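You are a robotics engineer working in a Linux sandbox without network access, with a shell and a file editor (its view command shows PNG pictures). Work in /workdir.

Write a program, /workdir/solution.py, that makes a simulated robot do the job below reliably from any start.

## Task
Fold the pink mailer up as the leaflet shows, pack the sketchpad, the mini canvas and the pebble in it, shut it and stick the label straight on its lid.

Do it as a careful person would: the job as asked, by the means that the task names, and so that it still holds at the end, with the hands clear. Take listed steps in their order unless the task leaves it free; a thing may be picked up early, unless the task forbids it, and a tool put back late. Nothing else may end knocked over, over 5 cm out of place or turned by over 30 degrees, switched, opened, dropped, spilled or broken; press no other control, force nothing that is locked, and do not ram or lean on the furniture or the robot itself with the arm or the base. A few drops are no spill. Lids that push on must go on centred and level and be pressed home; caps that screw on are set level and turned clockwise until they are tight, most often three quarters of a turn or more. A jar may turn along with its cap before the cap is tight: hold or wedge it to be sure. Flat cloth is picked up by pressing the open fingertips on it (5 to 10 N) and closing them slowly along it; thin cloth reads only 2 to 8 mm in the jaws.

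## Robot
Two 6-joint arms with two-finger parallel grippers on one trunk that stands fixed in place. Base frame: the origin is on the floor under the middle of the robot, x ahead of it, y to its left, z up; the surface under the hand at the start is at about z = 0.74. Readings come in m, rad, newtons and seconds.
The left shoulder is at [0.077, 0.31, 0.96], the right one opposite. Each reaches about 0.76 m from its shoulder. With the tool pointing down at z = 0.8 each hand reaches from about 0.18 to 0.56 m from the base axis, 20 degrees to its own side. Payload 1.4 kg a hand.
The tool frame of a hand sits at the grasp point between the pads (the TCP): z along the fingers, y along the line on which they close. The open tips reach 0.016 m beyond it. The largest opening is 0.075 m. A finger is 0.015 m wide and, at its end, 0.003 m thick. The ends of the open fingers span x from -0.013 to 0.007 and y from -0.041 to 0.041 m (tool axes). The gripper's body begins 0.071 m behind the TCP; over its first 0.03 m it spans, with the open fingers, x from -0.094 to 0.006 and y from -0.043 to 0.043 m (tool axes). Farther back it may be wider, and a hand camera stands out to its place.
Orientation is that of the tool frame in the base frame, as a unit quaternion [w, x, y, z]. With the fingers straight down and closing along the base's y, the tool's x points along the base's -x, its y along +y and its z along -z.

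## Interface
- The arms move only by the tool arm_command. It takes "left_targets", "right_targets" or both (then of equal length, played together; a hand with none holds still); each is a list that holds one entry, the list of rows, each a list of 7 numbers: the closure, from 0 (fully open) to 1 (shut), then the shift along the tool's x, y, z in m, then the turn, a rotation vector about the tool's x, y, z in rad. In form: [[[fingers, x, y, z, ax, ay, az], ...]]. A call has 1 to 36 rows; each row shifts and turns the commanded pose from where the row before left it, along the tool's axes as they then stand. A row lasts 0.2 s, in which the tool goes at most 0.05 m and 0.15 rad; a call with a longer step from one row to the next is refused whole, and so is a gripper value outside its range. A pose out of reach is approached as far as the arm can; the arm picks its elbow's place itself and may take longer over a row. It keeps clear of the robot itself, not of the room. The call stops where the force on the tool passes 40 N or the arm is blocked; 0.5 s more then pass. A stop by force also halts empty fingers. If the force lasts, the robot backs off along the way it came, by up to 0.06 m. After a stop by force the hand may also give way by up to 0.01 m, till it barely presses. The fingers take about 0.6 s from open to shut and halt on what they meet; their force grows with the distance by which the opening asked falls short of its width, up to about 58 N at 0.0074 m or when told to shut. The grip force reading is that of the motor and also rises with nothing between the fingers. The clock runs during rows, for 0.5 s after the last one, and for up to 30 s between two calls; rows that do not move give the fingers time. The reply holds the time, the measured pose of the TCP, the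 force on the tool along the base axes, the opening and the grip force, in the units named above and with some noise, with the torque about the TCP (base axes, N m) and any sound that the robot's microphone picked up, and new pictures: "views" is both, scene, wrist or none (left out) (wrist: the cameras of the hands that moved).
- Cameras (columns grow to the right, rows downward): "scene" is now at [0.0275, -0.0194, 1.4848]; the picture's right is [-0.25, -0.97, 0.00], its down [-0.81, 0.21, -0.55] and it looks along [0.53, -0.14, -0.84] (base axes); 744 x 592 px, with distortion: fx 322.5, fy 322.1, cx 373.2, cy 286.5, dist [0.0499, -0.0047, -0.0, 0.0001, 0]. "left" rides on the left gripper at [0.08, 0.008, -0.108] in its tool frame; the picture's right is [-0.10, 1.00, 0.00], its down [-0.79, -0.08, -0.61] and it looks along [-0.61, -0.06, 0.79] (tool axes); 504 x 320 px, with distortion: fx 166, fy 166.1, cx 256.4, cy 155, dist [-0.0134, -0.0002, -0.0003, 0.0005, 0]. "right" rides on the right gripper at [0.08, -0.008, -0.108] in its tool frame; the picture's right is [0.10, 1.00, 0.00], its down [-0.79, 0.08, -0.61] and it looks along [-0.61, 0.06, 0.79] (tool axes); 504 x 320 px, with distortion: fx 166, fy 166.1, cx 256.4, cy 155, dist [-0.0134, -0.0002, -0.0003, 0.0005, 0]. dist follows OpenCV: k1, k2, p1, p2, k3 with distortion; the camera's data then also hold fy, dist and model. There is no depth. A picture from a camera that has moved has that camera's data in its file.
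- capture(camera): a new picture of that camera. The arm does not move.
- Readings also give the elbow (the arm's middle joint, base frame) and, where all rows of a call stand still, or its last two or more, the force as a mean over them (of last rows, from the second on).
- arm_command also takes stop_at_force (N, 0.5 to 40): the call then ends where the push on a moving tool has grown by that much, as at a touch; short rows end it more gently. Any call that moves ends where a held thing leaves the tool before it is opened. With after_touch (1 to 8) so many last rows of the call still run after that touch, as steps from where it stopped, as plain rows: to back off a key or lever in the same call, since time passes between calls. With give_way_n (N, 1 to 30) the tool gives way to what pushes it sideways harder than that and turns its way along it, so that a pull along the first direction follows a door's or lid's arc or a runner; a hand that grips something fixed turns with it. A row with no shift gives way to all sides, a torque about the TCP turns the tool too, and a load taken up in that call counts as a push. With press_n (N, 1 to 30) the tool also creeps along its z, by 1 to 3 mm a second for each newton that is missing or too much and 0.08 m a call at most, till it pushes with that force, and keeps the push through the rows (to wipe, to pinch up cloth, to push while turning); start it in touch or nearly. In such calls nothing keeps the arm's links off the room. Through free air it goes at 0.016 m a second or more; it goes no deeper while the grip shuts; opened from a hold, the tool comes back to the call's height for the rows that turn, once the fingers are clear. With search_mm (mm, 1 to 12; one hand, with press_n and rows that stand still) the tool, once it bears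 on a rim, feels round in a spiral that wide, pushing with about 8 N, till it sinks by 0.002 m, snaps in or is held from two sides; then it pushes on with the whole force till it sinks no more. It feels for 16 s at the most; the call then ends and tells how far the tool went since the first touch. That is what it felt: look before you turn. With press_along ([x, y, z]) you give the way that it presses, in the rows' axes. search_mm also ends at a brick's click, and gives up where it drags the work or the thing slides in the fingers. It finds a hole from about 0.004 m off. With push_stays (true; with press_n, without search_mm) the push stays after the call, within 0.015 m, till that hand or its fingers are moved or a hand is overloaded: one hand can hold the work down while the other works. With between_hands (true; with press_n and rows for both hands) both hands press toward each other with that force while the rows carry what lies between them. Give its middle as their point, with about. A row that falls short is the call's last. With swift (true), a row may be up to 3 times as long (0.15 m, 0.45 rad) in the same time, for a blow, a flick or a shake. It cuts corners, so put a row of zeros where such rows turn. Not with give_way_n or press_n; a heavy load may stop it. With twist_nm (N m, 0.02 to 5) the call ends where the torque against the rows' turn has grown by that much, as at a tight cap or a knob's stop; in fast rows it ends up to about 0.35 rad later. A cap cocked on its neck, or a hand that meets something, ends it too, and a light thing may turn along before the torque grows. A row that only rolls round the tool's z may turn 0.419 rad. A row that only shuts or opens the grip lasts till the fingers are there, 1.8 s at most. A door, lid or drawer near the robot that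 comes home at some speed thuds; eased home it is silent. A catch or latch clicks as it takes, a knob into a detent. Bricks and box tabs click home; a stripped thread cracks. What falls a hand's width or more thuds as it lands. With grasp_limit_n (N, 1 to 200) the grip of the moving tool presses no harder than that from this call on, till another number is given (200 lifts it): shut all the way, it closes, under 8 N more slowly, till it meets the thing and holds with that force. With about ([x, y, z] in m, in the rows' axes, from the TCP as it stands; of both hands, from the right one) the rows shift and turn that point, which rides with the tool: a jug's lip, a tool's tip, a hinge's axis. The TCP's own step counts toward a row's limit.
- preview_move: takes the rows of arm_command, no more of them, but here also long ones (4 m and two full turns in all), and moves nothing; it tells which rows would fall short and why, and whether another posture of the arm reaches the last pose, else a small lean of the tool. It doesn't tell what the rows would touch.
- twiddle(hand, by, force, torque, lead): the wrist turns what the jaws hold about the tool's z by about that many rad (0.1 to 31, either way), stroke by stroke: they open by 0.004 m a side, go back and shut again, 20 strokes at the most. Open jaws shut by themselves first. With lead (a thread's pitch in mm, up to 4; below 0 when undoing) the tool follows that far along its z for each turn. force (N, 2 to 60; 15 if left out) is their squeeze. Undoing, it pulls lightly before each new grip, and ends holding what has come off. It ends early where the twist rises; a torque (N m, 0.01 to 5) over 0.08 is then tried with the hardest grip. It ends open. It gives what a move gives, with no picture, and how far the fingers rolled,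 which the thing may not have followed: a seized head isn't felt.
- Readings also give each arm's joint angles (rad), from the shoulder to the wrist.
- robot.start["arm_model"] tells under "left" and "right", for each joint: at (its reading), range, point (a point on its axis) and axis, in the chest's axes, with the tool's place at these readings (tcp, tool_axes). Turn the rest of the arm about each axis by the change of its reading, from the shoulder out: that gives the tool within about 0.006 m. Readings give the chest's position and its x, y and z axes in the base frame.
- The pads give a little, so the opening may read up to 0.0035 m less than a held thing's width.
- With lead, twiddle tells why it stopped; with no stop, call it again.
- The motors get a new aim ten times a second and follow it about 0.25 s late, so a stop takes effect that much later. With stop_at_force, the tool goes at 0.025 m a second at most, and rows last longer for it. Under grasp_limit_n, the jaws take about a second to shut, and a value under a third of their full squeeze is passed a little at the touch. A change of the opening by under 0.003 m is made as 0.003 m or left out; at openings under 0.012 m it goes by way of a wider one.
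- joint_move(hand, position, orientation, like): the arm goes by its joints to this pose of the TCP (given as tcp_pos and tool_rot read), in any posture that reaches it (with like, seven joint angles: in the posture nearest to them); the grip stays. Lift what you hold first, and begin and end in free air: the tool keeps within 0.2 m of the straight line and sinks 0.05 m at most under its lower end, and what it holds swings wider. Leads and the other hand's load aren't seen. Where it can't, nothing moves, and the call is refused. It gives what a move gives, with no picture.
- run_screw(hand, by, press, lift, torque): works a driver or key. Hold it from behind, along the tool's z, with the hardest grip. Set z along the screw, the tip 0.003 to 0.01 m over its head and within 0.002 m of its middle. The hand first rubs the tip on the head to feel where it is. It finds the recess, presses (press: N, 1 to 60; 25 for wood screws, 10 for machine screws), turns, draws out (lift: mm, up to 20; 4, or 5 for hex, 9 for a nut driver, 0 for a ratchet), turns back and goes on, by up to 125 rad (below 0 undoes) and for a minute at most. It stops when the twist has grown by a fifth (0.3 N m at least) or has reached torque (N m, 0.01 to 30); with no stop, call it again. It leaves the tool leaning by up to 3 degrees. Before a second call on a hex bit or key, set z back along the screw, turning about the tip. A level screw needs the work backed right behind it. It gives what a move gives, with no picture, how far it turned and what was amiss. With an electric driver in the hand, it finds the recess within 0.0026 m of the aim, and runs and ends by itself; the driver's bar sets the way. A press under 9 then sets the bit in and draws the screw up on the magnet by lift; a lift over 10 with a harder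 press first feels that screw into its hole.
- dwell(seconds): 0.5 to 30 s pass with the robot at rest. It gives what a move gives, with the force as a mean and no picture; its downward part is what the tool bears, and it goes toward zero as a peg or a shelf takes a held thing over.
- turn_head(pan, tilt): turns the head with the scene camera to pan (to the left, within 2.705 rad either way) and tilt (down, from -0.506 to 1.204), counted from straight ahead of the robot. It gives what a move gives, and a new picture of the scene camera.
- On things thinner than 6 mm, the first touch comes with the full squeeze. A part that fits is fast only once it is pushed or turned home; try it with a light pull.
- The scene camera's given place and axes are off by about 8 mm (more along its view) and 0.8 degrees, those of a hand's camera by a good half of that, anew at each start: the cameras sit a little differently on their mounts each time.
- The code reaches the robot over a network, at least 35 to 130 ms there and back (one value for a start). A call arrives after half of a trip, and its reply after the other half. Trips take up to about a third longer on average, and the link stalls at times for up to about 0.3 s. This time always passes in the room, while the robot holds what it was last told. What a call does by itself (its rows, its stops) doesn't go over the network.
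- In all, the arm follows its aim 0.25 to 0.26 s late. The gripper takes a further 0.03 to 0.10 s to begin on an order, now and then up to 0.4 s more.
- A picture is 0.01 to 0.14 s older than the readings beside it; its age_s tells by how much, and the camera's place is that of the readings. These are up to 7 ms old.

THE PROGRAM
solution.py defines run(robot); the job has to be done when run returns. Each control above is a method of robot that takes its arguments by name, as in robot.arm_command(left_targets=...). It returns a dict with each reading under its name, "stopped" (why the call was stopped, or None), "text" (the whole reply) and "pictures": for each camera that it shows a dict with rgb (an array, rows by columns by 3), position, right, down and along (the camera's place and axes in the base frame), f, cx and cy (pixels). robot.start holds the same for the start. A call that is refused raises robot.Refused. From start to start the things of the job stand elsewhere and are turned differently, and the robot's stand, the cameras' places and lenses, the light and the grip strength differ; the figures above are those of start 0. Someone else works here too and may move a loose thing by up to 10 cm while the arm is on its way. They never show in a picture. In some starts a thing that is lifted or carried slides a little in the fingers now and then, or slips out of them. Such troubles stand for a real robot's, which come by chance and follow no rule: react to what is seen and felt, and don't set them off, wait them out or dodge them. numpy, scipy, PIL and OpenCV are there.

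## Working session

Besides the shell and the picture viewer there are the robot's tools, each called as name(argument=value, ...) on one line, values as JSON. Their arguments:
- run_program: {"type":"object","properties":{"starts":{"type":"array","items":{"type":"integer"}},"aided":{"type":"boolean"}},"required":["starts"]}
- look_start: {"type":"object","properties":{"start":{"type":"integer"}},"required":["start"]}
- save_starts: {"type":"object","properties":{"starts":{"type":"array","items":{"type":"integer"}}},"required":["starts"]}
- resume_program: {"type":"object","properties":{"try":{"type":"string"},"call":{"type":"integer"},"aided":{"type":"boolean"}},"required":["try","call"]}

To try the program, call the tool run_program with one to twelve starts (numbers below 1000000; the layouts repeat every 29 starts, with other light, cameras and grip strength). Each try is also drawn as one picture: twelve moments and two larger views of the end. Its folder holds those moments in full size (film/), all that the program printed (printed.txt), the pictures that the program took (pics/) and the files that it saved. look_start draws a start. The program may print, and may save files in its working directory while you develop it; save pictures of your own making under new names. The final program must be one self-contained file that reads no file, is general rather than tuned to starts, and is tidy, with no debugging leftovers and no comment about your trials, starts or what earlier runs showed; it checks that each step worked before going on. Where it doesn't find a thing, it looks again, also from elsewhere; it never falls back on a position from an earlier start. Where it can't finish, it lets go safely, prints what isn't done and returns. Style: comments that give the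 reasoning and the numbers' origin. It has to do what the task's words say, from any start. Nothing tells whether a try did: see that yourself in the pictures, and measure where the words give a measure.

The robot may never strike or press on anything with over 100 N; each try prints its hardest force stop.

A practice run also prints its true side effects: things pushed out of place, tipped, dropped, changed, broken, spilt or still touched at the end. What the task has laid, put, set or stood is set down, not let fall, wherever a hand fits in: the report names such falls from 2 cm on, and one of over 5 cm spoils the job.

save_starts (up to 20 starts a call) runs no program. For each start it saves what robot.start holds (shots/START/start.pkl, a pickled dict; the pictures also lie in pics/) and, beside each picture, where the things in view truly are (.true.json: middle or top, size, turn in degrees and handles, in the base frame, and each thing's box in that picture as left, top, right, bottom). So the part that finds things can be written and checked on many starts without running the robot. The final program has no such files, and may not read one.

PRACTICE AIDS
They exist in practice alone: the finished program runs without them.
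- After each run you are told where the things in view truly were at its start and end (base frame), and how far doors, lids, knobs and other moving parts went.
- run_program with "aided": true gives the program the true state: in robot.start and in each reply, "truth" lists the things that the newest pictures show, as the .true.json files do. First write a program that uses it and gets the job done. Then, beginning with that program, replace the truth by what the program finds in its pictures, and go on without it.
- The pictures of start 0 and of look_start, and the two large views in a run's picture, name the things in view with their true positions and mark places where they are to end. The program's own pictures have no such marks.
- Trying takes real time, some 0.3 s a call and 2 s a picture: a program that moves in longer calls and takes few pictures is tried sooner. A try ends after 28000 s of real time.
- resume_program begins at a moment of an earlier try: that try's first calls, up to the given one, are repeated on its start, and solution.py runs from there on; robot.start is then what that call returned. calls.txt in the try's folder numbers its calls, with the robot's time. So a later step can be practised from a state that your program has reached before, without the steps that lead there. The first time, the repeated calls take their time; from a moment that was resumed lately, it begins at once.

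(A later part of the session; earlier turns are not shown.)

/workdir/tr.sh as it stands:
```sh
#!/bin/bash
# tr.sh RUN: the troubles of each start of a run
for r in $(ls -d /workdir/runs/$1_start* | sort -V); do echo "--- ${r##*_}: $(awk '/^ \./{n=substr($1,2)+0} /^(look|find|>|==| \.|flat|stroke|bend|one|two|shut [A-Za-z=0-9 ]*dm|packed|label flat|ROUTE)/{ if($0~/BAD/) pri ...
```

run_program(starts=[30,39,40,41,42,46,47,48,60,62,64,73], aided=true)

```text
start 30: the program ran to its end; ended at 1013 s after 480 calls; force stops 0; side effects: none; picture: runs/086_start30/film.png
truly, at the start (base frame, m): pink mailer middle [0.449, -0.227, 0.741], turned -37.0 degrees; sketchpad middle [0.311, 0.128, 0.754], turned 9.0 degrees; pink mailer inside top [0.451, -0.224, 0.743], turned -37.0 degrees; mini canvas middle [0.384, 0.182, 0.754], turned -75.0 degrees; pebble middle [0.399, 0.104, 0.755], turned 101.0 degrees; label middle [0.52, 0.167, 0.821], turned -79.0 degrees; pink mailer left wall top middle [0.32, -0.132, 0.741], turned to 0.0 degrees (shut 90.0, open 0.0); pink mailer left inner wall middle [0.293, -0.112, 0.741], turned to 0.0 degrees (shut 90.0, open 0.0); pink mailer left outer wall middle [0.348, -0.153, 0.741], turned to -0.0 degrees (shut 90.0, open 0.0); pink mailer left front ear middle [0.302, -0.23, 0.741], turned to -0.0 degrees (shut 90.0, open 0.0); pink mailer left back ear middle [0.409, -0.087, 0.741], turned to 0.0 degrees (shut 90.0, open 0.0); pink mailer front wall middle [0.395, -0.3, 0.741], turned to 0.0 degrees (shut 90.0, open 0.0); pink mailer back wall middle [0.503, -0.155, 0.741], turned to -0.0 degrees (shut 90.0, open 0.0); pink mailer left lid wing middle [0.472, -0.02, 0.741], turned to 0.0 degrees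 (shut 90.0, open 0.0); pink mailer lid middle [0.556, -0.084, 0.741], turned to -0.0 degrees (shut 90.0, open 0.0); pink mailer right outer wall middle [0.549, -0.302, 0.741], turned to -0.0 degrees (shut 90.0, open 0.0)
truly, at the end (base frame, m): label middle [0.403, -0.105, 0.804], turned -80.0 degrees; folded white t-shirt middle [0.387, -0.72, 0.771], turned -89.0 degrees; folded teal t-shirt middle [0.397, -0.715, 0.75], turned -91.0 degrees; pink mailer right wall top middle [0.401, -0.177, 0.805], turned to 89.5 degrees (shut 90.0, open 0.0); pink mailer right outer wall middle [0.401, -0.181, 0.773], turned to 89.6 degrees (shut 90.0, open 0.0); pink mailer right inner wall middle [0.402, -0.174, 0.774], turned to 89.8 degrees (shut 90.0, open 0.0)
truly, parts that move: pink mailer left wall top turns from 90 (shut) to 0 (open) degrees: 0 at the start, -0.4 to 98.5 on the way, 93.1 at the end; pink mailer left inner wall turns from 90 (shut) to 0 (open) degrees: 0 at the start, 0 to 110 on the way, 86.2 at the end; pink mailer left outer wall turns from 90 (shut) to 0 (open) degrees: -0 at the start, -0.1 to 90.4 on the way, 89.6 at the end; pink mailer left front ear turns from 90 (shut) to 0 (open) degrees: -0 at the start, -0 to 166.5 on the way, 89.5 at the end; pink mailer left back ear turns from 90 (shut) to 0 (open) degrees: 0 at the start, 0 to 167.2 on the way, 89.5 at the end; pink mailer front wall turns from 90 (shut) to 0 (open) degrees: 0 at the start, -0.2 to 91.2 on the way, 89.3 at the end; pink mailer back wall turns from 90 (shut) to 0 (open) degrees: -0 at the start, -0.6 to 92.3 on the way, 91 at the end; pink mailer left lid wing turns from 90 (shut) to 0 (open) degrees: 0 at the start, -0.1 to 169.5 on the way, 89 at the end

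start 39: the program ran to its end; ended at 1302 s after 751 calls; force stops 0; side effects: none; picture: runs/086_start39/film.png
truly, at the start (base frame, m): pink mailer middle [0.373, -0.215, 0.741], turned -151.0 degrees; sketchpad middle [0.59, 0.32, 0.754], turned -100.0 degrees; pink mailer inside top [0.375, -0.219, 0.743], turned -151.0 degrees; mini canvas middle [0.619, 0.233, 0.754], turned 176.0 degrees; pebble middle [0.539, 0.244, 0.755], turned -8.0 degrees; label middle [0.562, 0.109, 0.821], turned 172.0 degrees; pink mailer front wall middle [0.329, -0.136, 0.741], turned to 0.0 degrees (shut 90.0, open 0.0); pink mailer right front ear middle [0.228, -0.193, 0.741], turned to -0.0 degrees (shut 90.0, open 0.0); pink mailer left front ear middle [0.431, -0.081, 0.741], turned to -0.0 degrees (shut 90.0, open 0.0); pink mailer right outer wall middle [0.264, -0.276, 0.741], turned to -0.0 degrees (shut 90.0, open 0.0); pink mailer right wall top middle [0.233, -0.293, 0.741], turned to -0.0 degrees (shut 90.0, open 0.0); pink mailer right inner wall middle [0.203, -0.309, 0.741], turned to -0.0 degrees (shut 90.0, open 0.0); pink mailer left outer wall middle [0.482, -0.154, 0.741], turned to -0.0 degrees (shut 90.0, open 0.0); pink mailer back wall middle [0.417, -0.294, 0.741], turned to -0.0 degrees (shut 90.0, open 0.0); pink mailer left wall top middle [0.513, -0.137, 0.741], turned to 0.0 degrees (shut 90.0, open 0.0); pink mailer right back ear middle [0.315, -0.349, 0.741], turned to 0.0 degrees (shut 90.0, open 0.0)
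truly, at the end (base frame, m): pink mailer middle [0.418, -0.146, 0.741], turned -105.0 degrees; sketchpad middle [0.59, 0.32, 0.754], turned -100.0 degrees; pink mailer inside top [0.422, -0.147, 0.743], turned -105.0 degrees; mini canvas middle [0.619, 0.233, 0.754], turned 176.0 degrees; pebble middle [0.539, 0.244, 0.755], turned -8.0 degrees; label middle [0.562, 0.109, 0.821], turned 172.0 degrees; pink mailer right inner wall middle [0.368, -0.331, 0.752], turned to 19.1 degrees (shut 90.0, open 0.0); folded white t-shirt middle [0.387, -0.67, 0.771], turned -89.0 degrees; folded teal t-shirt middle [0.397, -0.666, 0.75], turned -91.0 degrees; pink mailer right wall top middle [0.376, -0.3, 0.742], turned to -0.3 degrees (shut 90.0, open 0.0); pink mailer right front ear middle [0.34, -0.219, 0.781], turned to 87.0 degrees (shut 90.0, open 0.0); pink mailer right outer wall middle [0.385, -0.266, 0.742], turned to 0.3 degrees (shut 90.0, open 0.0); pink mailer right back ear middle [0.451, -0.249, 0.782], turned to 88.1 degrees (shut 90.0, open 0.0); pink mailer right lid wing middle [0.526, -0.284, 0.831], turned to -1.0 degrees (shut 90.0, open 0.0); pink mailer front wall middle [0.343, -0.125, 0.767], turned to 53.6 degrees (shut 90.0, open 0.0)
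truly, parts that move: pink mailer front wall turns from 90 (shut) to 0 (open) degrees: 0 at the start, -0.5 to 92.3 on the way, 53.6 at the end; pink mailer right front ear turns from 90 (shut) to 0 (open) degrees: -0 at the start, -0 to 167 on the way, 87 at the end; pink mailer left front ear turns from 90 (shut) to 0 (open) degrees: -0 at the start, -0 to 167.7 on the way, 87.2 at the end; pink mailer right outer wall turns from 90 (shut) to 0 (open) degrees: -0 at the start, -0.1 to 5.4 on the way, 0.3 at the end; pink mailer right wall top turns from 90 (shut) to 0 (open) degrees: -0 at the start, -0.6 to 2.3 on the way, -0.3 at the end; pink mailer right inner wall turns from 90 (shut) to 0 (open) degrees: -0 at the start, -0 to 48 on the way, 19.1 at the end; pink mailer left outer wall turns from 90 (shut) to 0 (open) degrees: -0 at the start, -0.2 to 90.5 on the way, 46.5 at the end; pink mailer back wall turns from 90 (shut) to 0 (open) degrees: -0 at the start, -0.5 to 92.2 on the way, 48.8 at the end

start 40: the program ran to its end; ended at 941 s after 491 calls; force stops 0; side effects: none; picture: runs/086_start40/film.png
truly, at the start (base frame, m): pink mailer middle [0.417, -0.184, 0.741], turned -61.0 degrees; sketchpad middle [0.384, 0.134, 0.754], turned -7.0 degrees; pink mailer inside top [0.421, -0.182, 0.743], turned -61.0 degrees; mini canvas middle [0.469, 0.167, 0.754], turned -91.0 degrees; pebble middle [0.463, 0.087, 0.755], turned 85.0 degrees; label middle [0.596, 0.116, 0.821], turned -95.0 degrees; pink mailer left front ear middle [0.283, -0.125, 0.741], turned to -0.0 degrees (shut 90.0, open 0.0); pink mailer front wall middle [0.338, -0.227, 0.741], turned to 0.0 degrees (shut 90.0, open 0.0); pink mailer left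 outer wall middle [0.357, -0.074, 0.741], turned to -0.0 degrees (shut 90.0, open 0.0); small grey board middle [0.526, 0.122, 0.743], turned -95.0 degrees; pink mailer left wall top middle [0.34, -0.044, 0.741], turned to 0.0 degrees (shut 90.0, open 0.0); pink mailer left inner wall middle [0.324, -0.014, 0.741], turned to 0.0 degrees (shut 90.0, open 0.0); pink mailer left back ear middle [0.439, -0.039, 0.741], turned to 0.0 degrees (shut 90.0, open 0.0); pink mailer back wall middle [0.497, -0.14, 0.741], turned to -0.0 degrees (shut 90.0, open 0.0); pink mailer right front ear middle [0.395, -0.329, 0.741], turned to -0.0 degrees (shut 90.0, open 0.0); pink mailer left lid wing middle [0.524, -0.005, 0.741], turned to 0.0 degrees (shut 90.0, open 0.0)
truly, at the end (base frame, m): label middle [0.38, -0.115, 0.804], turned -102.0 degrees; folded white t-shirt middle [0.437, -0.67, 0.771], turned -89.0 degrees; folded teal t-shirt middle [0.447, -0.666, 0.75], turned -91.0 degrees; pink mailer right wall top middle [0.364, -0.183, 0.805], turned to 89.9 degrees (shut 90.0, open 0.0); pink mailer right outer wall middle [0.363, -0.186, 0.773], turned to 89.6 degrees (shut 90.0, open 0.0); pink mailer right inner wall middle [0.365, -0.179, 0.774], turned to 89.5 degrees (shut 90.0, open 0.0)
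truly, parts that move: pink mailer left front ear turns from 90 (shut) to 0 (open) degrees: -0 at the start, -0 to 166.9 on the way, 90 at the end; pink mailer front wall turns from 90 (shut) to 0 (open) degrees: 0 at the start, -0.4 to 92.3 on the way, 89.4 at the end; pink mailer left outer wall turns from 90 (shut) to 0 (open) degrees: -0 at the start, -0.1 to 90.4 on the way, 89.6 at the end; pink mailer left wall top turns from 90 (shut) to 0 (open) degrees: 0 at the start, -0.7 to 98.5 on the way, 85.9 at the end; pink mailer left inner wall turns from 90 (shut) to 0 (open) degrees: 0 at the start, 0 to 108.8 on the way, 93.5 at the end; pink mailer left back ear turns from 90 (shut) to 0 (open) degrees: 0 at the start, 0 to 167.5 on the way, 89.5 at the end; pink mailer back wall turns from 90 (shut) to 0 (open) degrees: -0 at the start, -0.3 to 92.3 on the way, 90.8 at the end; pink mailer right front ear turns from 90 (shut) to 0 (open) degrees: -0 at the start, -0 to 167.3 on the way, 89.5 at the end

start 41: the program ran to its end; ended at 991 s after 491 calls; force stops 0; side effects: none; picture: runs/086_start41/film.png
truly, at the start (base frame, m): pink mailer middle [0.338, -0.216, 0.741], turned -108.0 degrees; sketchpad middle [0.298, 0.159, 0.754], turned 5.0 degrees; pink mailer inside top [0.342, -0.217, 0.743], turned -108.0 degrees; mini canvas middle [0.375, 0.208, 0.754], turned -79.0 degrees; pebble middle [0.384, 0.129, 0.755], turned 97.0 degrees; label middle [0.509, 0.184, 0.821], turned -83.0 degrees; pink mailer left front ear middle [0.29, -0.078, 0.741], turned to -0.0 degrees (shut 90.0, open 0.0); pink mailer left outer wall middle [0.377, -0.097, 0.741], turned to -0.0 degrees (shut 90.0, open 0.0); pink mailer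 left wall top middle [0.388, -0.064, 0.741], turned to 0.0 degrees (shut 90.0, open 0.0); pink mailer front wall middle [0.252, -0.188, 0.741], turned to 0.0 degrees (shut 90.0, open 0.0); pink mailer left inner wall middle [0.399, -0.032, 0.741], turned to 0.0 degrees (shut 90.0, open 0.0); pink mailer left back ear middle [0.459, -0.134, 0.741], turned to 0.0 degrees (shut 90.0, open 0.0); pink mailer back wall middle [0.424, -0.244, 0.741], turned to -0.0 degrees (shut 90.0, open 0.0); pink mailer right front ear middle [0.217, -0.299, 0.741], turned to -0.0 degrees (shut 90.0, open 0.0); pink mailer right outer wall middle [0.299, -0.335, 0.741], turned to -0.0 degrees (shut 90.0, open 0.0); pink mailer left lid wing middle [0.542, -0.172, 0.741], turned to 0.0 degrees (shut 90.0, open 0.0)
truly, at the end (base frame, m): label middle [0.375, -0.111, 0.804], turned -106.0 degrees; folded white t-shirt middle [0.387, -0.67, 0.771], turned -89.0 degrees; folded teal t-shirt middle [0.397, -0.665, 0.75], turned -91.0 degrees; pink mailer right wall top middle [0.35, -0.178, 0.805], turned to 89.1 degrees (shut 90.0, open 0.0); pink mailer right outer wall middle [0.349, -0.181, 0.773], turned to 89.6 degrees (shut 90.0, open 0.0); pink mailer right inner wall middle [0.351, -0.174, 0.774], turned to 90.3 degrees (shut 90.0, open 0.0); small grey board middle [0.439, 0.176, 0.743], turned -83.0 degrees
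truly, parts that move: pink mailer left front ear turns from 90 (shut) to 0 (open) degrees: -0 at the start, -0 to 167.1 on the way, 89.5 at the end; pink mailer left outer wall turns from 90 (shut) to 0 (open) degrees: -0 at the start, -0.1 to 90.4 on the way, 89.6 at the end; pink mailer left wall top turns from 90 (shut) to 0 (open) degrees: 0 at the start, -0.7 to 98.3 on the way, 87.9 at the end; pink mailer front wall turns from 90 (shut) to 0 (open) degrees: 0 at the start, -0.1 to 92.3 on the way, 89.3 at the end; pink mailer left inner wall turns from 90 (shut) to 0 (open) degrees: 0 at the start, 0 to 110.5 on the way, 91.5 at the end; pink mailer left back ear turns from 90 (shut) to 0 (open) degrees: 0 at the start, 0 to 168 on the way, 89.5 at the end; pink mailer back wall turns from 90 (shut) to 0 (open) degrees: -0 at the start, -0.4 to 92.2 on the way, 90.8 at the end; pink mailer right front ear turns from 90 (shut) to 0 (open) degrees: -0 at the start, -0 to 157.4 on the way, 89.5 at the end

start 42: the program ran to its end; ended at 1112 s after 521 calls; force stops 0; side effects: mailer right dust is still touched; mailer left dust is still touched; picture: runs/086_start42/film.png
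truly, at the start (base frame, m): pink mailer middle [0.394, -0.259, 0.741], turned -72.0 degrees; sketchpad middle [0.404, 0.048, 0.754], turned -7.0 degrees; pink mailer inside top [0.398, -0.258, 0.743], turned -72.0 degrees; mini canvas middle [0.489, 0.082, 0.754], turned -91.0 degrees; pebble middle [0.482, 0.002, 0.755], turned 85.0 degrees; label middle [0.616, 0.031, 0.821], turned -95.0 degrees; pink mailer left front ear middle [0.273, -0.177, 0.741], turned to -0.0 degrees (shut 90.0, open 0.0); pink mailer left outer wall middle [0.355, -0.141, 0.741], turned to -0.0 degrees (shut 90.0, open 0.0); pink mailer left wall top middle [0.344, -0.107, 0.741], turned to 0.0 degrees (shut 90.0, open 0.0); pink mailer left inner wall middle [0.334, -0.075, 0.741], turned to 0.0 degrees (shut 90.0, open 0.0); pink mailer front wall middle [0.309, -0.287, 0.741], turned to 0.0 degrees (shut 90.0, open 0.0); pink mailer left back ear middle [0.443, -0.121, 0.741], turned to 0.0 degrees (shut 90.0, open 0.0); pink mailer back wall middle [0.48, -0.231, 0.741], turned to -0.0 degrees (shut 90.0, open 0.0); pink mailer right front ear middle [0.346, -0.398, 0.741], turned to -0.0 degrees (shut 90.0, open 0.0); pink mailer right outer wall middle [0.433, -0.378, 0.741], turned to -0.0 degrees (shut 90.0, open 0.0); pink mailer left lid wing middle [0.533, -0.103, 0.741], turned to 0.0 degrees (shut 90.0, open 0.0)
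truly, at the end (base frame, m): pink mailer middle [0.254, -0.108, 0.72], turned -90.0 degrees; sketchpad middle [0.232, -0.085, 0.714], turned 90.0 degrees; pink mailer inside top [0.257, -0.108, 0.724], turned -90.0 degrees; mini canvas middle [0.264, -0.148, 0.739], turned -94.0 degrees; pebble middle [0.223, -0.146, 0.709], turned 166.0 degrees; label middle [0.616, 0.031, 0.821], turned -95.0 degrees; pink mailer right lid wing middle [0.203, -0.189, 0.828], turned to 92.0 degrees (shut 90.0, open 0.0); pink mailer tuck flap middle [0.15, -0.108, 0.87], turned to 65.9 degrees (shut 90.0, open 0.0); pink mailer lid middle [0.219, -0.107, 0.844], turned to 10.3 degrees (shut 90.0, open 0.0); pink mailer right wall top middle [0.216, -0.198, 0.77], turned to 89.3 degrees (shut 90.0, open 0.0); pink mailer right outer wall middle [0.235, -0.201, 0.745], turned to 89.6 degrees (shut 90.0, open 0.0); pink mailer right inner wall middle [0.235, -0.194, 0.746], turned to 90.0 degrees (shut 90.0, open 0.0); pink mailer back wall middle [0.281, -0.107, 0.782], turned to 89.8 degrees (shut 90.0, open 0.0); pink mailer left lid wing middle [0.203, -0.019, 0.827], turned to 72.7 degrees (shut 90.0, open 0.0); pink mailer front wall middle [0.189, -0.108, 0.708], turned to 89.9 degrees (shut 90.0, open 0.0); pink mailer left wall top middle [0.215, -0.018, 0.769], turned to 93.9 degrees (shut 90.0, open 0.0)
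truly, parts that move: pink mailer left front ear turns from 90 (shut) to 0 (open) degrees: -0 at the start, -0 to 161.6 on the way, 89.5 at the end; pink mailer left outer wall turns from 90 (shut) to 0 (open) degrees: -0 at the start, -0.2 to 90.4 on the way, 89.6 at the end; pink mailer left wall top turns from 90 (shut) to 0 (open) degrees: 0 at the start, -0.4 to 101.8 on the way, 93.9 at the end; pink mailer left inner wall turns from 90 (shut) to 0 (open) degrees: 0 at the start, 0 to 109.2 on the way, 85.2 at the end; pink mailer front wall turns from 90 (shut) to 0 (open) degrees: 0 at the start, -0.4 to 92.3 on the way, 89.9 at the end; pink mailer left back ear turns from 90 (shut) to 0 (open) degrees: 0 at the start, 0 to 168.7 on the way, 89.5 at the end; pink mailer back wall turns from 90 (shut) to 0 (open) degrees: -0 at the start, -0.2 to 92.3 on the way, 89.8 at the end; pink mailer right front ear turns from 90 (shut) to 0 (open) degrees: -0 at the start, -0 to 168.5 on the way, 89.5 at the end

start 46: the program ran to its end; ended at 1053 s after 542 calls; force stops 1, the hardest at 40 N; side effects: none; picture: runs/086_start46/film.png
truly, at the start (base frame, m): pink mailer middle [0.339, -0.27, 0.741], turned -105.0 degrees; sketchpad middle [0.344, 0.05, 0.754], turned 9.0 degrees; pink mailer inside top [0.343, -0.271, 0.743], turned -105.0 degrees; mini canvas middle [0.417, 0.105, 0.754], turned -75.0 degrees; pebble middle [0.432, 0.026, 0.755], turned 101.0 degrees; label middle [0.553, 0.09, 0.821], turned -79.0 degrees; pink mailer left outer wall middle [0.37, -0.149, 0.741], turned to -0.0 degrees (shut 90.0, open 0.0); pink mailer front wall middle [0.251, -0.247, 0.741], turned to -0.0 degrees (shut 90.0, open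 0.0); pink mailer left front ear middle [0.282, -0.135, 0.741], turned to -0.0 degrees (shut 90.0, open 0.0); pink mailer left wall top middle [0.379, -0.115, 0.741], turned to 0.0 degrees (shut 90.0, open 0.0); pink mailer back wall middle [0.426, -0.293, 0.741], turned to -0.0 degrees (shut 90.0, open 0.0); pink mailer left back ear middle [0.454, -0.18, 0.741], turned to 0.0 degrees (shut 90.0, open 0.0); pink mailer left inner wall middle [0.388, -0.082, 0.741], turned to 0.0 degrees (shut 90.0, open 0.0); small grey board middle [0.484, 0.077, 0.743], turned -79.0 degrees; pink mailer right outer wall middle [0.307, -0.391, 0.741], turned to -0.0 degrees (shut 90.0, open 0.0); pink mailer right front ear middle [0.223, -0.36, 0.741], turned to -0.0 degrees (shut 90.0, open 0.0)
truly, at the end (base frame, m): pink mailer middle [0.421, -0.137, 0.741], turned -90.0 degrees; sketchpad middle [0.344, 0.05, 0.754], turned 9.0 degrees; pink mailer inside top [0.425, -0.137, 0.743], turned -90.0 degrees; mini canvas middle [0.417, 0.105, 0.754], turned -75.0 degrees; pebble middle [0.432, 0.026, 0.755], turned 101.0 degrees; label middle [0.553, 0.09, 0.821], turned -79.0 degrees; pink mailer right wall top middle [0.421, -0.228, 0.804], turned to 91.7 degrees (shut 90.0, open 0.0); pink mailer right lid wing middle [0.482, -0.243, 0.863], turned to -0.9 degrees (shut 90.0, open 0.0); pink mailer right outer wall middle [0.421, -0.231, 0.773], turned to 89.6 degrees (shut 90.0, open 0.0); folded white t-shirt middle [0.387, -0.77, 0.771], turned -89.0 degrees; pink mailer right inner wall middle [0.421, -0.224, 0.773], turned to 87.7 degrees (shut 90.0, open 0.0); folded teal t-shirt middle [0.397, -0.766, 0.75], turned -91.0 degrees; pink mailer front wall middle [0.362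, -0.137, 0.773], turned to 89.8 degrees (shut 90.0, open 0.0); pink mailer tuck flap middle [0.484, -0.138, 0.947], turned to -1.0 degrees (shut 90.0, open 0.0); pink mailer lid middle [0.482, -0.138, 0.862], turned to -0.7 degrees (shut 90.0, open 0.0)
truly, parts that move: pink mailer left outer wall turns from 90 (shut) to 0 (open) degrees: -0 at the start, -0.1 to 90.4 on the way, 89.6 at the end; pink mailer front wall turns from 90 (shut) to 0 (open) degrees: -0 at the start, -0 to 92.3 on the way, 89.8 at the end; pink mailer left front ear turns from 90 (shut) to 0 (open) degrees: -0 at the start, -0 to 161.1 on the way, 89.5 at the end; pink mailer left wall top turns from 90 (shut) to 0 (open) degrees: 0 at the start, -0.3 to 99.2 on the way, 88.6 at the end; pink mailer back wall turns from 90 (shut) to 0 (open) degrees: -0 at the start, -2.1 to 92.3 on the way, 89.6 at the end; pink mailer left back ear turns from 90 (shut) to 0 (open) degrees: 0 at the start, 0 to 166.2 on the way, 89.9 at the end; pink mailer left inner wall turns from 90 (shut) to 0 (open) degrees: 0 at the start, 0 to 109.8 on the way, 90.7 at the end; pink mailer right outer wall turns from 90 (shut) to 0 (open) degrees: -0 at the start, -0.1 to 90.2 on the way, 89.6 at the end

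start 47: the program ran to its end; ended at 1006 s after 511 calls; force stops 0; side effects: none; picture: runs/086_start47/film.png
truly, at the start (base frame, m): pink mailer middle [0.364, -0.116, 0.741], turned -74.0 degrees; sketchpad middle [0.563, 0.363, 0.754], turned -151.0 degrees; pink mailer inside top [0.368, -0.115, 0.743], turned -74.0 degrees; mini canvas middle [0.514, 0.286, 0.754], turned 125.0 degrees; pebble middle [0.472, 0.354, 0.755], turned -59.0 degrees; label middle [0.381, 0.252, 0.821], turned 121.0 degrees; pink mailer left front ear middle [0.246, -0.029, 0.741], turned to -0.0 degrees (shut 90.0, open 0.0); pink mailer left outer wall middle [0.329, 0.004, 0.741], turned to -0.0 degrees (shut 90.0, open 0.0); pink mailer left wall top middle [0.319, 0.038, 0.741], turned to 0.0 degrees (shut 90.0, open 0.0); pink mailer front wall middle [0.277, -0.141, 0.741], turned to 0.0 degrees (shut 90.0, open 0.0); pink mailer left inner wall middle [0.309, 0.07, 0.741], turned to 0.0 degrees (shut 90.0, open 0.0); pink mailer left back ear middle [0.417, 0.021, 0.741], turned to 0.0 degrees (shut 90.0, open 0.0); pink mailer back wall middle [0.451, -0.09, 0.741], turned to -0.0 degrees (shut 90.0, open 0.0); pink mailer right front ear middle [0.311, -0.252, 0.741], turned to -0.0 degrees (shut 90.0, open 0.0); pink mailer right outer wall middle [0.399, -0.236, 0.741], turned to -0.0 degrees (shut 90.0, open 0.0); label feeder middle [0.347, 0.231, 0.783], turned 121.0 degrees
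truly, at the end (base frame, m): label middle [0.365, -0.108, 0.804], turned 67.0 degrees; folded white t-shirt middle [0.387, -0.57, 0.771], turned -89.0 degrees; folded teal t-shirt middle [0.397, -0.565, 0.75], turned -91.0 degrees; label feeder middle [0.347, 0.231, 0.783], turned 121.0 degrees; small grey board middle [0.442, 0.289, 0.743], turned 121.0 degrees; pink mailer right wall top middle [0.337, -0.171, 0.805], turned to 90.3 degrees (shut 90.0, open 0.0); pink mailer right outer wall middle [0.336, -0.174, 0.773], turned to 89.6 degrees (shut 90.0, open 0.0); pink mailer right inner wall middle [0.338, -0.168, 0.773], turned to 89.0 degrees (shut 90.0, open 0.0)
truly, parts that move: pink mailer left front ear turns from 90 (shut) to 0 (open) degrees: -0 at the start, -0 to 166.6 on the way, 89.5 at the end; pink mailer left outer wall turns from 90 (shut) to 0 (open) degrees: -0 at the start, -0.1 to 90.4 on the way, 89.6 at the end; pink mailer left wall top turns from 90 (shut) to 0 (open) degrees: 0 at the start, -0.7 to 98.9 on the way, 90.4 at the end; pink mailer front wall turns from 90 (shut) to 0 (open) degrees: 0 at the start, -0.8 to 92.3 on the way, 89.4 at the end; pink mailer left inner wall turns from 90 (shut) to 0 (open) degrees: 0 at the start, 0 to 104.5 on the way, 89 at the end; pink mailer left back ear turns from 90 (shut) to 0 (open) degrees: 0 at the start, 0 to 169.6 on the way, 89.5 at the end; pink mailer back wall turns from 90 (shut) to 0 (open) degrees: -0 at the start, -0.2 to 92.3 on the way, 90.8 at the end; pink mailer right front ear turns from 90 (shut) to 0 (open) degrees: -0 at the start, -0 to 164.8 on the way, 89.5 at the end

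start 48: the program ran to its end; ended at 1251 s after 668 calls; force stops 0; side effects: none; picture: runs/086_start48/film.png
truly, at the start (base frame, m): pink mailer middle [0.381, -0.336, 0.741], turned -59.0 degrees; sketchpad middle [0.338, 0.028, 0.754], turned 12.0 degrees; pink mailer inside top [0.384, -0.334, 0.743], turned -59.0 degrees; mini canvas middle [0.408, 0.086, 0.754], turned -72.0 degrees; pebble middle [0.427, 0.008, 0.755], turned 104.0 degrees; label middle [0.544, 0.078, 0.821], turned -76.0 degrees; pink mailer left outer wall middle [0.317, -0.228, 0.741], turned to -0.0 degrees (shut 90.0, open 0.0); pink mailer left wall top middle [0.299, -0.199, 0.741], turned to 0.0 degrees (shut 90.0, open 0.0); pink mailer left front ear middle [0.245, -0.282, 0.741], turned to -0.0 degrees (shut 90.0, open 0.0); pink mailer left inner wall middle [0.281, -0.169, 0.741], turned to 0.0 degrees (shut 90.0, open 0.0); pink mailer left back ear middle [0.398, -0.19, 0.741], turned to 0.0 degrees (shut 90.0, open 0.0); pink mailer front wall middle [0.304, -0.382, 0.741], turned to 0.0 degrees (shut 90.0, open 0.0); pink mailer back wall middle [0.459, -0.289, 0.741], turned to -0.0 degrees (shut 90.0, open 0.0); pink mailer left lid wing middle [0.481, -0.153, 0.741], turned to 0.0 degrees (shut 90.0, open 0.0); pink mailer lid middle [0.535, -0.243, 0.741], turned to -0.0 degrees (shut 90.0, open 0.0); pink mailer right outer wall middle [0.445, -0.443, 0.741], turned to -0.0 degrees (shut 90.0, open 0.0)
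truly, at the end (base frame, m): pink mailer middle [0.389, -0.201, 0.741], turned -127.0 degrees; sketchpad middle [0.338, 0.028, 0.754], turned 12.0 degrees; pink mailer inside top [0.392, -0.204, 0.743], turned -127.0 degrees; mini canvas middle [0.408, 0.086, 0.754], turned -72.0 degrees; pebble middle [0.427, 0.008, 0.755], turned 104.0 degrees; label middle [0.544, 0.078, 0.821], turned -76.0 degrees; pink mailer right inner wall middle [0.275, -0.354, 0.764], turned to 18.2 degrees (shut 90.0, open 0.0); pink mailer right wall top middle [0.294, -0.329, 0.75], turned to -0.1 degrees (shut 90.0, open 0.0); pink mailer right lid wing middle [0.44, -0.371, 0.829], turned to -1.2 degrees (shut 90.0, open 0.0); pink mailer right back ear middle [0.38, -0.316, 0.781], turned to 73.7 degrees (shut 90.0, open 0.0); pink mailer right outer wall middle [0.314, -0.301, 0.746], turned to 7.4 degrees (shut 90.0, open 0.0); pink mailer right front ear middle [0.283, -0.247, 0.78], turned to 67.8 degrees (shut 90.0, open 0.0); pink mailer lid middle [0.503, -0.286, 0.829], turned to -0.5 degrees (shut 90.0, open 0.0); pink mailer tuck flap middle [0.55, -0.321, 0.89], turned to -1.4 degrees (shut 90.0, open 0.0); folded white t-shirt middle [0.387, -0.77, 0.771], turned -89.0 degrees; pink mailer back wall middle [0.453, -0.249, 0.765], turned to 46.8 degrees (shut 90.0, open 0.0)
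truly, parts that move: pink mailer left outer wall turns from 90 (shut) to 0 (open) degrees: -0 at the start, -0.2 to 90.5 on the way, 50.5 at the end; pink mailer left wall top turns from 90 (shut) to 0 (open) degrees: 0 at the start, -3.3 to 62 on the way, 33.5 at the end; pink mailer left front ear turns from 90 (shut) to 0 (open) degrees: -0 at the start, -0 to 167.9 on the way, 88.8 at the end; pink mailer left inner wall turns from 90 (shut) to 0 (open) degrees: 0 at the start, 0 to 135.8 on the way, 73.8 at the end; pink mailer left back ear turns from 90 (shut) to 0 (open) degrees: 0 at the start, 0 to 168.9 on the way, 90 at the end; pink mailer front wall turns from 90 (shut) to 0 (open) degrees: 0 at the start, -2.2 to 92.3 on the way, 53.4 at the end; pink mailer back wall turns from 90 (shut) to 0 (open) degrees: -0 at the start, -0.4 to 92.3 on the way, 46.8 at the end; pink mailer left lid wing turns from 90 (shut) to 0 (open) degrees: 0 at the start, -1 to 0.3 on the way, -0.6 at the end

start 60: the program ran to its end; ended at 1196 s after 593 calls; force stops 0; side effects: none; picture: runs/086_start60/film.png
truly, at the start (base frame, m): pink mailer middle [0.407, -0.359, 0.741], turned -116.0 degrees; sketchpad middle [0.293, 0.146, 0.754], turned -19.0 degrees; pink mailer inside top [0.41, -0.361, 0.743], turned -116.0 degrees; mini canvas middle [0.383, 0.161, 0.754], turned -103.0 degrees; pebble middle [0.36, 0.085, 0.755], turned 73.0 degrees; label middle [0.497, 0.085, 0.821], turned -107.0 degrees; pink mailer left front ear middle [0.377, -0.216, 0.741], turned to -0.0 degrees (shut 90.0, open 0.0); pink mailer front wall middle [0.325, -0.32, 0.741], turned to 0.0 degrees (shut 90.0, open 0.0); pink mailer left outer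 wall middle [0.461, -0.247, 0.741], turned to -0.0 degrees (shut 90.0, open 0.0); pink mailer left wall top middle [0.476, -0.215, 0.741], turned to 0.0 degrees (shut 90.0, open 0.0); pink mailer left inner wall middle [0.491, -0.184, 0.741], turned to 0.0 degrees (shut 90.0, open 0.0); pink mailer right front ear middle [0.276, -0.425, 0.741], turned to -0.0 degrees (shut 90.0, open 0.0); pink mailer left back ear middle [0.537, -0.293, 0.741], turned to 0.0 degrees (shut 90.0, open 0.0); pink mailer right outer wall middle [0.352, -0.472, 0.741], turned to -0.0 degrees (shut 90.0, open 0.0); pink mailer back wall middle [0.488, -0.399, 0.741], turned to -0.0 degrees (shut 90.0, open 0.0); pink mailer right wall top middle [0.337, -0.503, 0.741], turned to 0.0 degrees (shut 90.0, open 0.0)
truly, at the end (base frame, m): pink mailer middle [0.263, -0.073, 0.741], turned -107.0 degrees; sketchpad middle [0.285, -0.045, 0.751], turned 73.0 degrees; pink mailer inside top [0.267, -0.074, 0.743], turned -107.0 degrees; mini canvas middle [0.282, -0.115, 0.751], turned -19.0 degrees; pebble middle [0.232, -0.1, 0.752], turned -172.0 degrees; label middle [0.497, 0.085, 0.821], turned -107.0 degrees; pink mailer right lid wing middle [0.261, -0.159, 0.856], turned to 87.6 degrees (shut 90.0, open 0.0); pink mailer right wall top middle [0.237, -0.159, 0.805], turned to 88.5 degrees (shut 90.0, open 0.0); folded white t-shirt middle [0.387, -0.77, 0.771], turned -89.0 degrees; pink mailer right outer wall middle [0.236, -0.163, 0.773], turned to 89.6 degrees (shut 90.0, open 0.0); pink mailer right inner wall middle [0.238, -0.156, 0.774], turned to 90.8 degrees (shut 90.0, open 0.0); folded teal t-shirt middle [0.397, -0.766, 0.75], turned -91.0 degrees; pink mailer tuck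 flap middle [0.268, -0.075, 0.921], turned to 67.1 degrees (shut 90.0, open 0.0); pink mailer lid middle [0.307, -0.087, 0.86], turned to 13.3 degrees (shut 90.0, open 0.0)
truly, parts that move: pink mailer left front ear turns from 90 (shut) to 0 (open) degrees: -0 at the start, -0 to 167.1 on the way, 89.5 at the end; pink mailer front wall turns from 90 (shut) to 0 (open) degrees: 0 at the start, -0.7 to 92.3 on the way, 90 at the end; pink mailer left outer wall turns from 90 (shut) to 0 (open) degrees: -0 at the start, -0.1 to 90.4 on the way, 89.6 at the end; pink mailer left wall top turns from 90 (shut) to 0 (open) degrees: 0 at the start, -1.5 to 105.6 on the way, 93.6 at the end; pink mailer left inner wall turns from 90 (shut) to 0 (open) degrees: 0 at the start, 0 to 122.6 on the way, 85.7 at the end; pink mailer right front ear turns from 90 (shut) to 0 (open) degrees: -0 at the start, -0 to 167.4 on the way, 89.5 at the end; pink mailer left back ear turns from 90 (shut) to 0 (open) degrees: 0 at the start, 0 to 168.1 on the way, 89.5 at the end; pink mailer right outer wall turns from 90 (shut) to 0 (open) degrees: -0 at the start, -0.1 to 90.4 on the way, 89.6 at the end

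start 62: the program ran to its end; ended at 804 s after 462 calls; force stops 1, the hardest at 40 N; side effects: none; picture: runs/086_start62/film.png
truly, at the start (base frame, m): pink mailer middle [0.463, -0.244, 0.741], turned -112.0 degrees; sketchpad middle [0.675, 0.225, 0.754], turned -151.0 degrees; pink mailer inside top [0.466, -0.245, 0.743], turned -112.0 degrees; mini canvas middle [0.626, 0.148, 0.754], turned 125.0 degrees; pebble middle [0.584, 0.217, 0.755], turned -59.0 degrees; label middle [0.494, 0.114, 0.821], turned 121.0 degrees; pink mailer front wall middle [0.379, -0.21, 0.741], turned to 0.0 degrees (shut 90.0, open 0.0); pink mailer left front ear middle [0.424, -0.102, 0.741], turned to -0.0 degrees (shut 90.0, open 0.0); pink mailer right front ear middle [0.336, -0.317, 0.741], turned to -0.0 degrees (shut 90.0, open 0.0); pink mailer left outer wall middle [0.51, -0.128, 0.741], turned to -0.0 degrees (shut 90.0, open 0.0); pink mailer left wall top middle [0.523, -0.096, 0.741], turned to 0.0 degrees (shut 90.0, open 0.0); label feeder middle [0.459, 0.093, 0.783], turned 121.0 degrees; pink mailer left inner wall middle [0.536, -0.064, 0.741], turned to 0.0 degrees (shut 90.0, open 0.0); pink mailer right outer wall middle [0.415, -0.359, 0.741], turned to -0.0 degrees (shut 90.0, open 0.0); pink mailer right wall top middle [0.402, -0.392, 0.741], turned to 0.0 degrees (shut 90.0, open 0.0); pink mailer back wall middle [0.547, -0.278, 0.741], turned to -0.0 degrees (shut 90.0, open 0.0)
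truly, at the end (base frame, m): pink mailer middle [0.464, -0.143, 0.741], turned -90.0 degrees; sketchpad middle [0.675, 0.225, 0.754], turned -151.0 degrees; pink mailer inside top [0.468, -0.143, 0.743], turned -90.0 degrees; mini canvas middle [0.626, 0.148, 0.754], turned 125.0 degrees; pebble middle [0.584, 0.217, 0.755], turned -59.0 degrees; label middle [0.494, 0.114, 0.821], turned 121.0 degrees; pink mailer right wall top middle [0.464, -0.234, 0.805], turned to 89.9 degrees (shut 90.0, open 0.0); pink mailer right lid wing middle [0.526, -0.249, 0.863], turned to -1.1 degrees (shut 90.0, open 0.0); pink mailer right outer wall middle [0.464, -0.237, 0.773], turned to 89.6 degrees (shut 90.0, open 0.0); folded white t-shirt middle [0.487, -0.719, 0.771], turned -89.0 degrees; pink mailer right inner wall middle [0.464, -0.23, 0.774], turned to 89.4 degrees (shut 90.0, open 0.0); folded teal t-shirt middle [0.497, -0.715, 0.75], turned -91.0 degrees; pink mailer front wall middle [0.405, -0.143, 0.773], turned to 89.6 degrees (shut 90.0, open 0.0)
truly, parts that move: pink mailer front wall turns from 90 (shut) to 0 (open) degrees: 0 at the start, -0.2 to 91.4 on the way, 89.6 at the end; pink mailer left front ear turns from 90 (shut) to 0 (open) degrees: -0 at the start, -0 to 167.6 on the way, 89.5 at the end; pink mailer right front ear turns from 90 (shut) to 0 (open) degrees: -0 at the start, -0 to 165.9 on the way, 89.5 at the end; pink mailer left outer wall turns from 90 (shut) to 0 (open) degrees: -0 at the start, -0.1 to 90.3 on the way, 89.6 at the end; pink mailer left wall top turns from 90 (shut) to 0 (open) degrees: 0 at the start, -0.4 to 99.2 on the way, 88 at the end; pink mailer left inner wall turns from 90 (shut) to 0 (open) degrees: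 0 at the start, 0 to 110.6 on the way, 91.4 at the end; pink mailer right outer wall turns from 90 (shut) to 0 (open) degrees: -0 at the start, -0.2 to 89.8 on the way, 89.6 at the end; pink mailer right wall top turns from 90 (shut) to 0 (open) degrees: 0 at the start, -0.3 to 98.2 on the way, 89.9 at the end

start 64: the program ran to its end; ended at 1018 s after 483 calls; force stops 0; side effects: none; picture: runs/086_start64/film.png
truly, at the start (base frame, m): pink mailer middle [0.437, -0.241, 0.741], turned -72.0 degrees; sketchpad middle [0.674, 0.28, 0.754], turned -147.0 degrees; pink mailer inside top [0.441, -0.24, 0.743], turned -72.0 degrees; mini canvas middle [0.629, 0.2, 0.754], turned 129.0 degrees; pebble middle [0.583, 0.266, 0.755], turned -55.0 degrees; label middle [0.499, 0.158, 0.821], turned 125.0 degrees; pink mailer left inner wall middle [0.378, -0.057, 0.741], turned to 0.0 degrees (shut 90.0, open 0.0); pink mailer left wall top middle [0.388, -0.089, 0.741], turned to 0.0 degrees (shut 90.0, open 0.0); pink mailer left front ear middle [0.317, -0.158, 0.741], turned to -0.0 degrees (shut 90.0, open 0.0); pink mailer left outer wall middle [0.399, -0.122, 0.741], turned to -0.0 degrees (shut 90.0, open 0.0); pink mailer left back ear middle [0.486, -0.104, 0.741], turned to 0.0 degrees (shut 90.0, open 0.0); pink mailer front wall middle [0.351, -0.269, 0.741], turned to 0.0 degrees (shut 90.0, open 0.0); label feeder middle [0.466, 0.135, 0.783], turned 125.0 degrees; pink mailer back wall middle [0.523, -0.214, 0.741], turned to -0.0 degrees (shut 90.0, open 0.0); pink mailer left lid wing middle [0.576, -0.086, 0.741], turned to 0.0 degrees (shut 90.0, open 0.0); pink mailer right front ear middle [0.388, -0.379, 0.741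], turned to -0.0 degrees (shut 90.0, open 0.0)
truly, at the end (base frame, m): label middle [0.384, -0.114, 0.804], turned 76.0 degrees; folded white t-shirt middle [0.437, -0.67, 0.771], turned -89.0 degrees; folded teal t-shirt middle [0.447, -0.666, 0.75], turned -91.0 degrees; pink mailer right wall top middle [0.368, -0.183, 0.805], turned to 88.4 degrees (shut 90.0, open 0.0); pink mailer right outer wall middle [0.367, -0.186, 0.773], turned to 89.6 degrees (shut 90.0, open 0.0); pink mailer right inner wall middle [0.369, -0.179, 0.774], turned to 90.9 degrees (shut 90.0, open 0.0)
truly, parts that move: pink mailer left inner wall turns from 90 (shut) to 0 (open) degrees: 0 at the start, 0 to 110.2 on the way, 91 at the end; pink mailer left wall top turns from 90 (shut) to 0 (open) degrees: 0 at the start, -0.5 to 100.7 on the way, 88.3 at the end; pink mailer left front ear turns from 90 (shut) to 0 (open) degrees: -0 at the start, -0 to 166.9 on the way, 89.5 at the end; pink mailer left outer wall turns from 90 (shut) to 0 (open) degrees: -0 at the start, -0.1 to 90.4 on the way, 89.6 at the end; pink mailer left back ear turns from 90 (shut) to 0 (open) degrees: 0 at the start, 0 to 168.8 on the way, 89.5 at the end; pink mailer front wall turns from 90 (shut) to 0 (open) degrees: 0 at the start, -1 to 92.3 on the way, 89.3 at the end; pink mailer back wall turns from 90 (shut) to 0 (open) degrees: -0 at the start, -0.6 to 92.3 on the way, 90.8 at the end; pink mailer left lid wing turns from 90 (shut) to 0 (open) degrees: 0 at the start, 0 to 169.9 on the way, 89.6 at the end

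start 73: the program ran to its end; ended at 944 s after 387 calls; force stops 0; side effects: mailer is still touched; mailer right back ear is still touched; picture: runs/086_start73/film.png
truly, at the start (base frame, m): pink mailer middle [0.407, -0.386, 0.741], turned -49.0 degrees; sketchpad middle [0.383, -0.055, 0.754], turned 70.0 degrees; pink mailer inside top [0.41, -0.383, 0.743], turned -49.0 degrees; mini canvas middle [0.37, 0.035, 0.754], turned -14.0 degrees; pebble middle [0.446, 0.011, 0.755], turned 162.0 degrees; label middle [0.449, 0.147, 0.821], turned -18.0 degrees; pink mailer left wall top middle [0.301, -0.266, 0.741], turned to 0.0 degrees (shut 90.0, open 0.0); pink mailer left inner wall middle [0.278, -0.24, 0.741], turned to 0.0 degrees (shut 90.0, open 0.0); pink mailer left outer wall middle [0.324, -0.292, 0.741], turned to -0.0 degrees (shut 90.0, open 0.0); pink mailer left front ear middle [0.263, -0.358, 0.741], turned to -0.0 degrees (shut 90.0, open 0.0); pink mailer left back ear middle [0.397, -0.24, 0.741], turned to 0.0 degrees (shut 90.0, open 0.0); small grey board middle [0.427, 0.08, 0.743], turned -18.0 degrees; pink mailer front wall middle [0.339, -0.446, 0.741], turned to 0.0 degrees (shut 90.0, open 0.0); pink mailer back wall middle [0.475, -0.326, 0.741], turned to -0.0 degrees (shut 90.0, open 0.0); pink mailer left lid wing middle [0.472, -0.188, 0.741], turned to 0.0 degrees (shut 90.0, open 0.0); label feeder middle [0.461, 0.186, 0.783], turned -18.0 degrees
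truly, at the end (base frame, m): pink mailer middle [0.397, -0.168, 0.754], turned -126.0 degrees; sketchpad middle [0.382, -0.045, 0.754], turned 75.0 degrees; pink mailer inside top [0.4, -0.17, 0.755], turned -126.0 degrees; mini canvas middle [0.37, 0.036, 0.754], turned -14.0 degrees; pebble middle [0.446, 0.011, 0.755], turned 162.0 degrees; pink mailer right back ear middle [0.392, -0.276, 0.783], turned to 95.3 degrees (shut 90.0, open 0.0); pink mailer front wall middle [0.331, -0.123, 0.78], turned to 45.7 degrees (shut 90.0, open 0.0); pink mailer right outer wall middle [0.324, -0.268, 0.745], turned to 4.8 degrees (shut 90.0, open 0.0); pink mailer left front ear middle [0.4, -0.062, 0.805], turned to 86.0 degrees (shut 90.0, open 0.0); pink mailer right lid wing middle [0.444, -0.341, 0.831], turned to 0.0 degrees (shut 90.0, open 0.0); pink mailer back wall middle [0.461, -0.216, 0.775], turned to 50.4 degrees (shut 90.0, open 0.0); pink mailer right wall top middle [0.304, -0.297, 0.744], turned to -0.2 degrees (shut 90.0, open 0.0); pink mailer right front ear middle [0.292, -0.211, 0.787], turned to 81.9 degrees (shut 90.0, open 0.0); pink mailer left outer wall middle [0.465, -0.076, 0.787], turned to 42.9 degrees (shut 90.0, open 0.0); pink mailer right inner wall middle [0.285, -0.324, 0.752], turned to 15.9 degrees (shut 90.0, open 0.0); pink mailer left back ear middle [0.497, -0.132, 0.8], turned to 87.1 degrees (shut 90.0, open 0.0)
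truly, parts that move: pink mailer left wall top turns from 90 (shut) to 0 (open) degrees: 0 at the start, -0.6 to 97.9 on the way, 52.8 at the end; pink mailer left inner wall turns from 90 (shut) to 0 (open) degrees: 0 at the start, 0 to 50.6 on the way, 23.7 at the end; pink mailer left outer wall turns from 90 (shut) to 0 (open) degrees: -0 at the start, -0.1 to 90 on the way, 42.9 at the end; pink mailer left front ear turns from 90 (shut) to 0 (open) degrees: -0 at the start, -0 to 167.8 on the way, 86 at the end; pink mailer left back ear turns from 90 (shut) to 0 (open) degrees: 0 at the start, 0 to 167.8 on the way, 87.1 at the end; pink mailer front wall turns from 90 (shut) to 0 (open) degrees: 0 at the start, 0 to 92.3 on the way, 45.7 at the end; pink mailer back wall turns from 90 (shut) to 0 (open) degrees: -0 at the start, -0.3 to 92.3 on the way, 50.4 at the end; pink mailer left lid wing turns from 90 (shut) to 0 (open) degrees: 0 at the start, 0 to 0.4 on the way, 0.3 at the end
```

```bash
cd /workdir && cp -r src src_086 && W=80 ./tr.sh 086 | cut -c1-1500
```

```text
--- start30: R-8@235; R-26@239; R-18@245; S(hold_there)@349; 477 the label is 2 mm from its place and turned by 12 degrees; 480 done; 
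--- start39: 314 locking the left side: the left side has not clicked; 372 locking the left side: the walls have fallen back; BAD@449; 516 locking the left side: the left side has not clicked; S(roll_side)@616; S(roll_side)@641; 666 locking the left side: the left side has not clicked; 738 locking the left side: no room to roll side: the other arm; 751 not done: stuck at locking the left side; 
--- start40: R-8@229; 335 packing the pebble: stopped in row 4 (left hand): the held thing left the tool; ; 336   letting go: stopped in row 2 (left hand): the held thing left the tool; the co; BAD@448; 488 the label is 1 mm from its place and turned by 2 degrees; 491 done; 
--- start41: R-6@244; 488 the label is 3 mm from its place and turned by 3 degrees; 491 done; 
--- start42: R-5@253; R-32@257; R-13@263; BAD@460; BAD@463; BAD@486; BAD@489; 497 shutting the lid: no room to bring there: the table's edge; 
--- start46: R-9@326; R-26@331; R-11@337; 378 locking the right side: stopped in row 9 (right hand): the force on the tool pas; 541 not done: stuck at locking the right side; 
--- start47: R-6@251; 508 the label is 2 mm from its place and turned by 1 degrees; 511 done; 
--- start48: BAD@187; 187 locking the left side: the mailer is not as it was thought to be; 349 locking the left side: the left side has not clicked; BAD@474; BAD@477; 477 locking the left side: the mailer is not as it was thought to be; BAD@562; BAD@565; 565 locking the left side: the mailer is not as it was thought to be; BAD@650; BAD@653; 653 locking the left side: the mailer is not as it was thought to be; 668 not done: stuck at locking the left side; 
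--- start60: R-9@331; R-20@335; BAD@532; BAD@535; BAD@546; 546 shutting the lid: the mailer is not as it was thought to be; BAD@568; BAD@572; 581 shutting the lid: no room to bring there: out of reach; 593 not done: stuck at shutting the lid; 
--- start62: S(close_at)@150; R-7@246; R-30@251; R-8@257; 298 locking the right side: stopped in row 9 (right hand): the force on the tool pas; 461 not done: stuck at locking the right side; 
--- start64: R-9@217; R-25@222; R-9@228; R-10@381; 480 the label is 1 mm from its place and turned by 1 degrees; 483 done; 
--- start73: 17 creasing the blank: stopped in row 11 (right hand): the arm was blocked (hand on; 256 locking the left side: out of reach; S(close_at)@267; S(close_at)@267; S(bring_there)@267; S(bring_there)@267; BAD@310; 310 locking the left side: the mailer is not as it was thought to be; S(close_at)@317; S(close_at)@317; S(bring_there)@317; S(bring_there)@317; 330 locking the left side: no room to hold base: the other arm; S(close_at)@336; S(close_at)@336; S(bring_there)@336; S(bring_there)@336; S(hold_base)@349; BAD@357; 357 locking the left side: the mailer is not as it was thought to be; S(close_at)@370; S(close_at)@370; S(bring_there)@370; S(bring_there)@370; 387 locking the left side: stopped in row 11 (left hand): the arm was blocked; the c; 
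```

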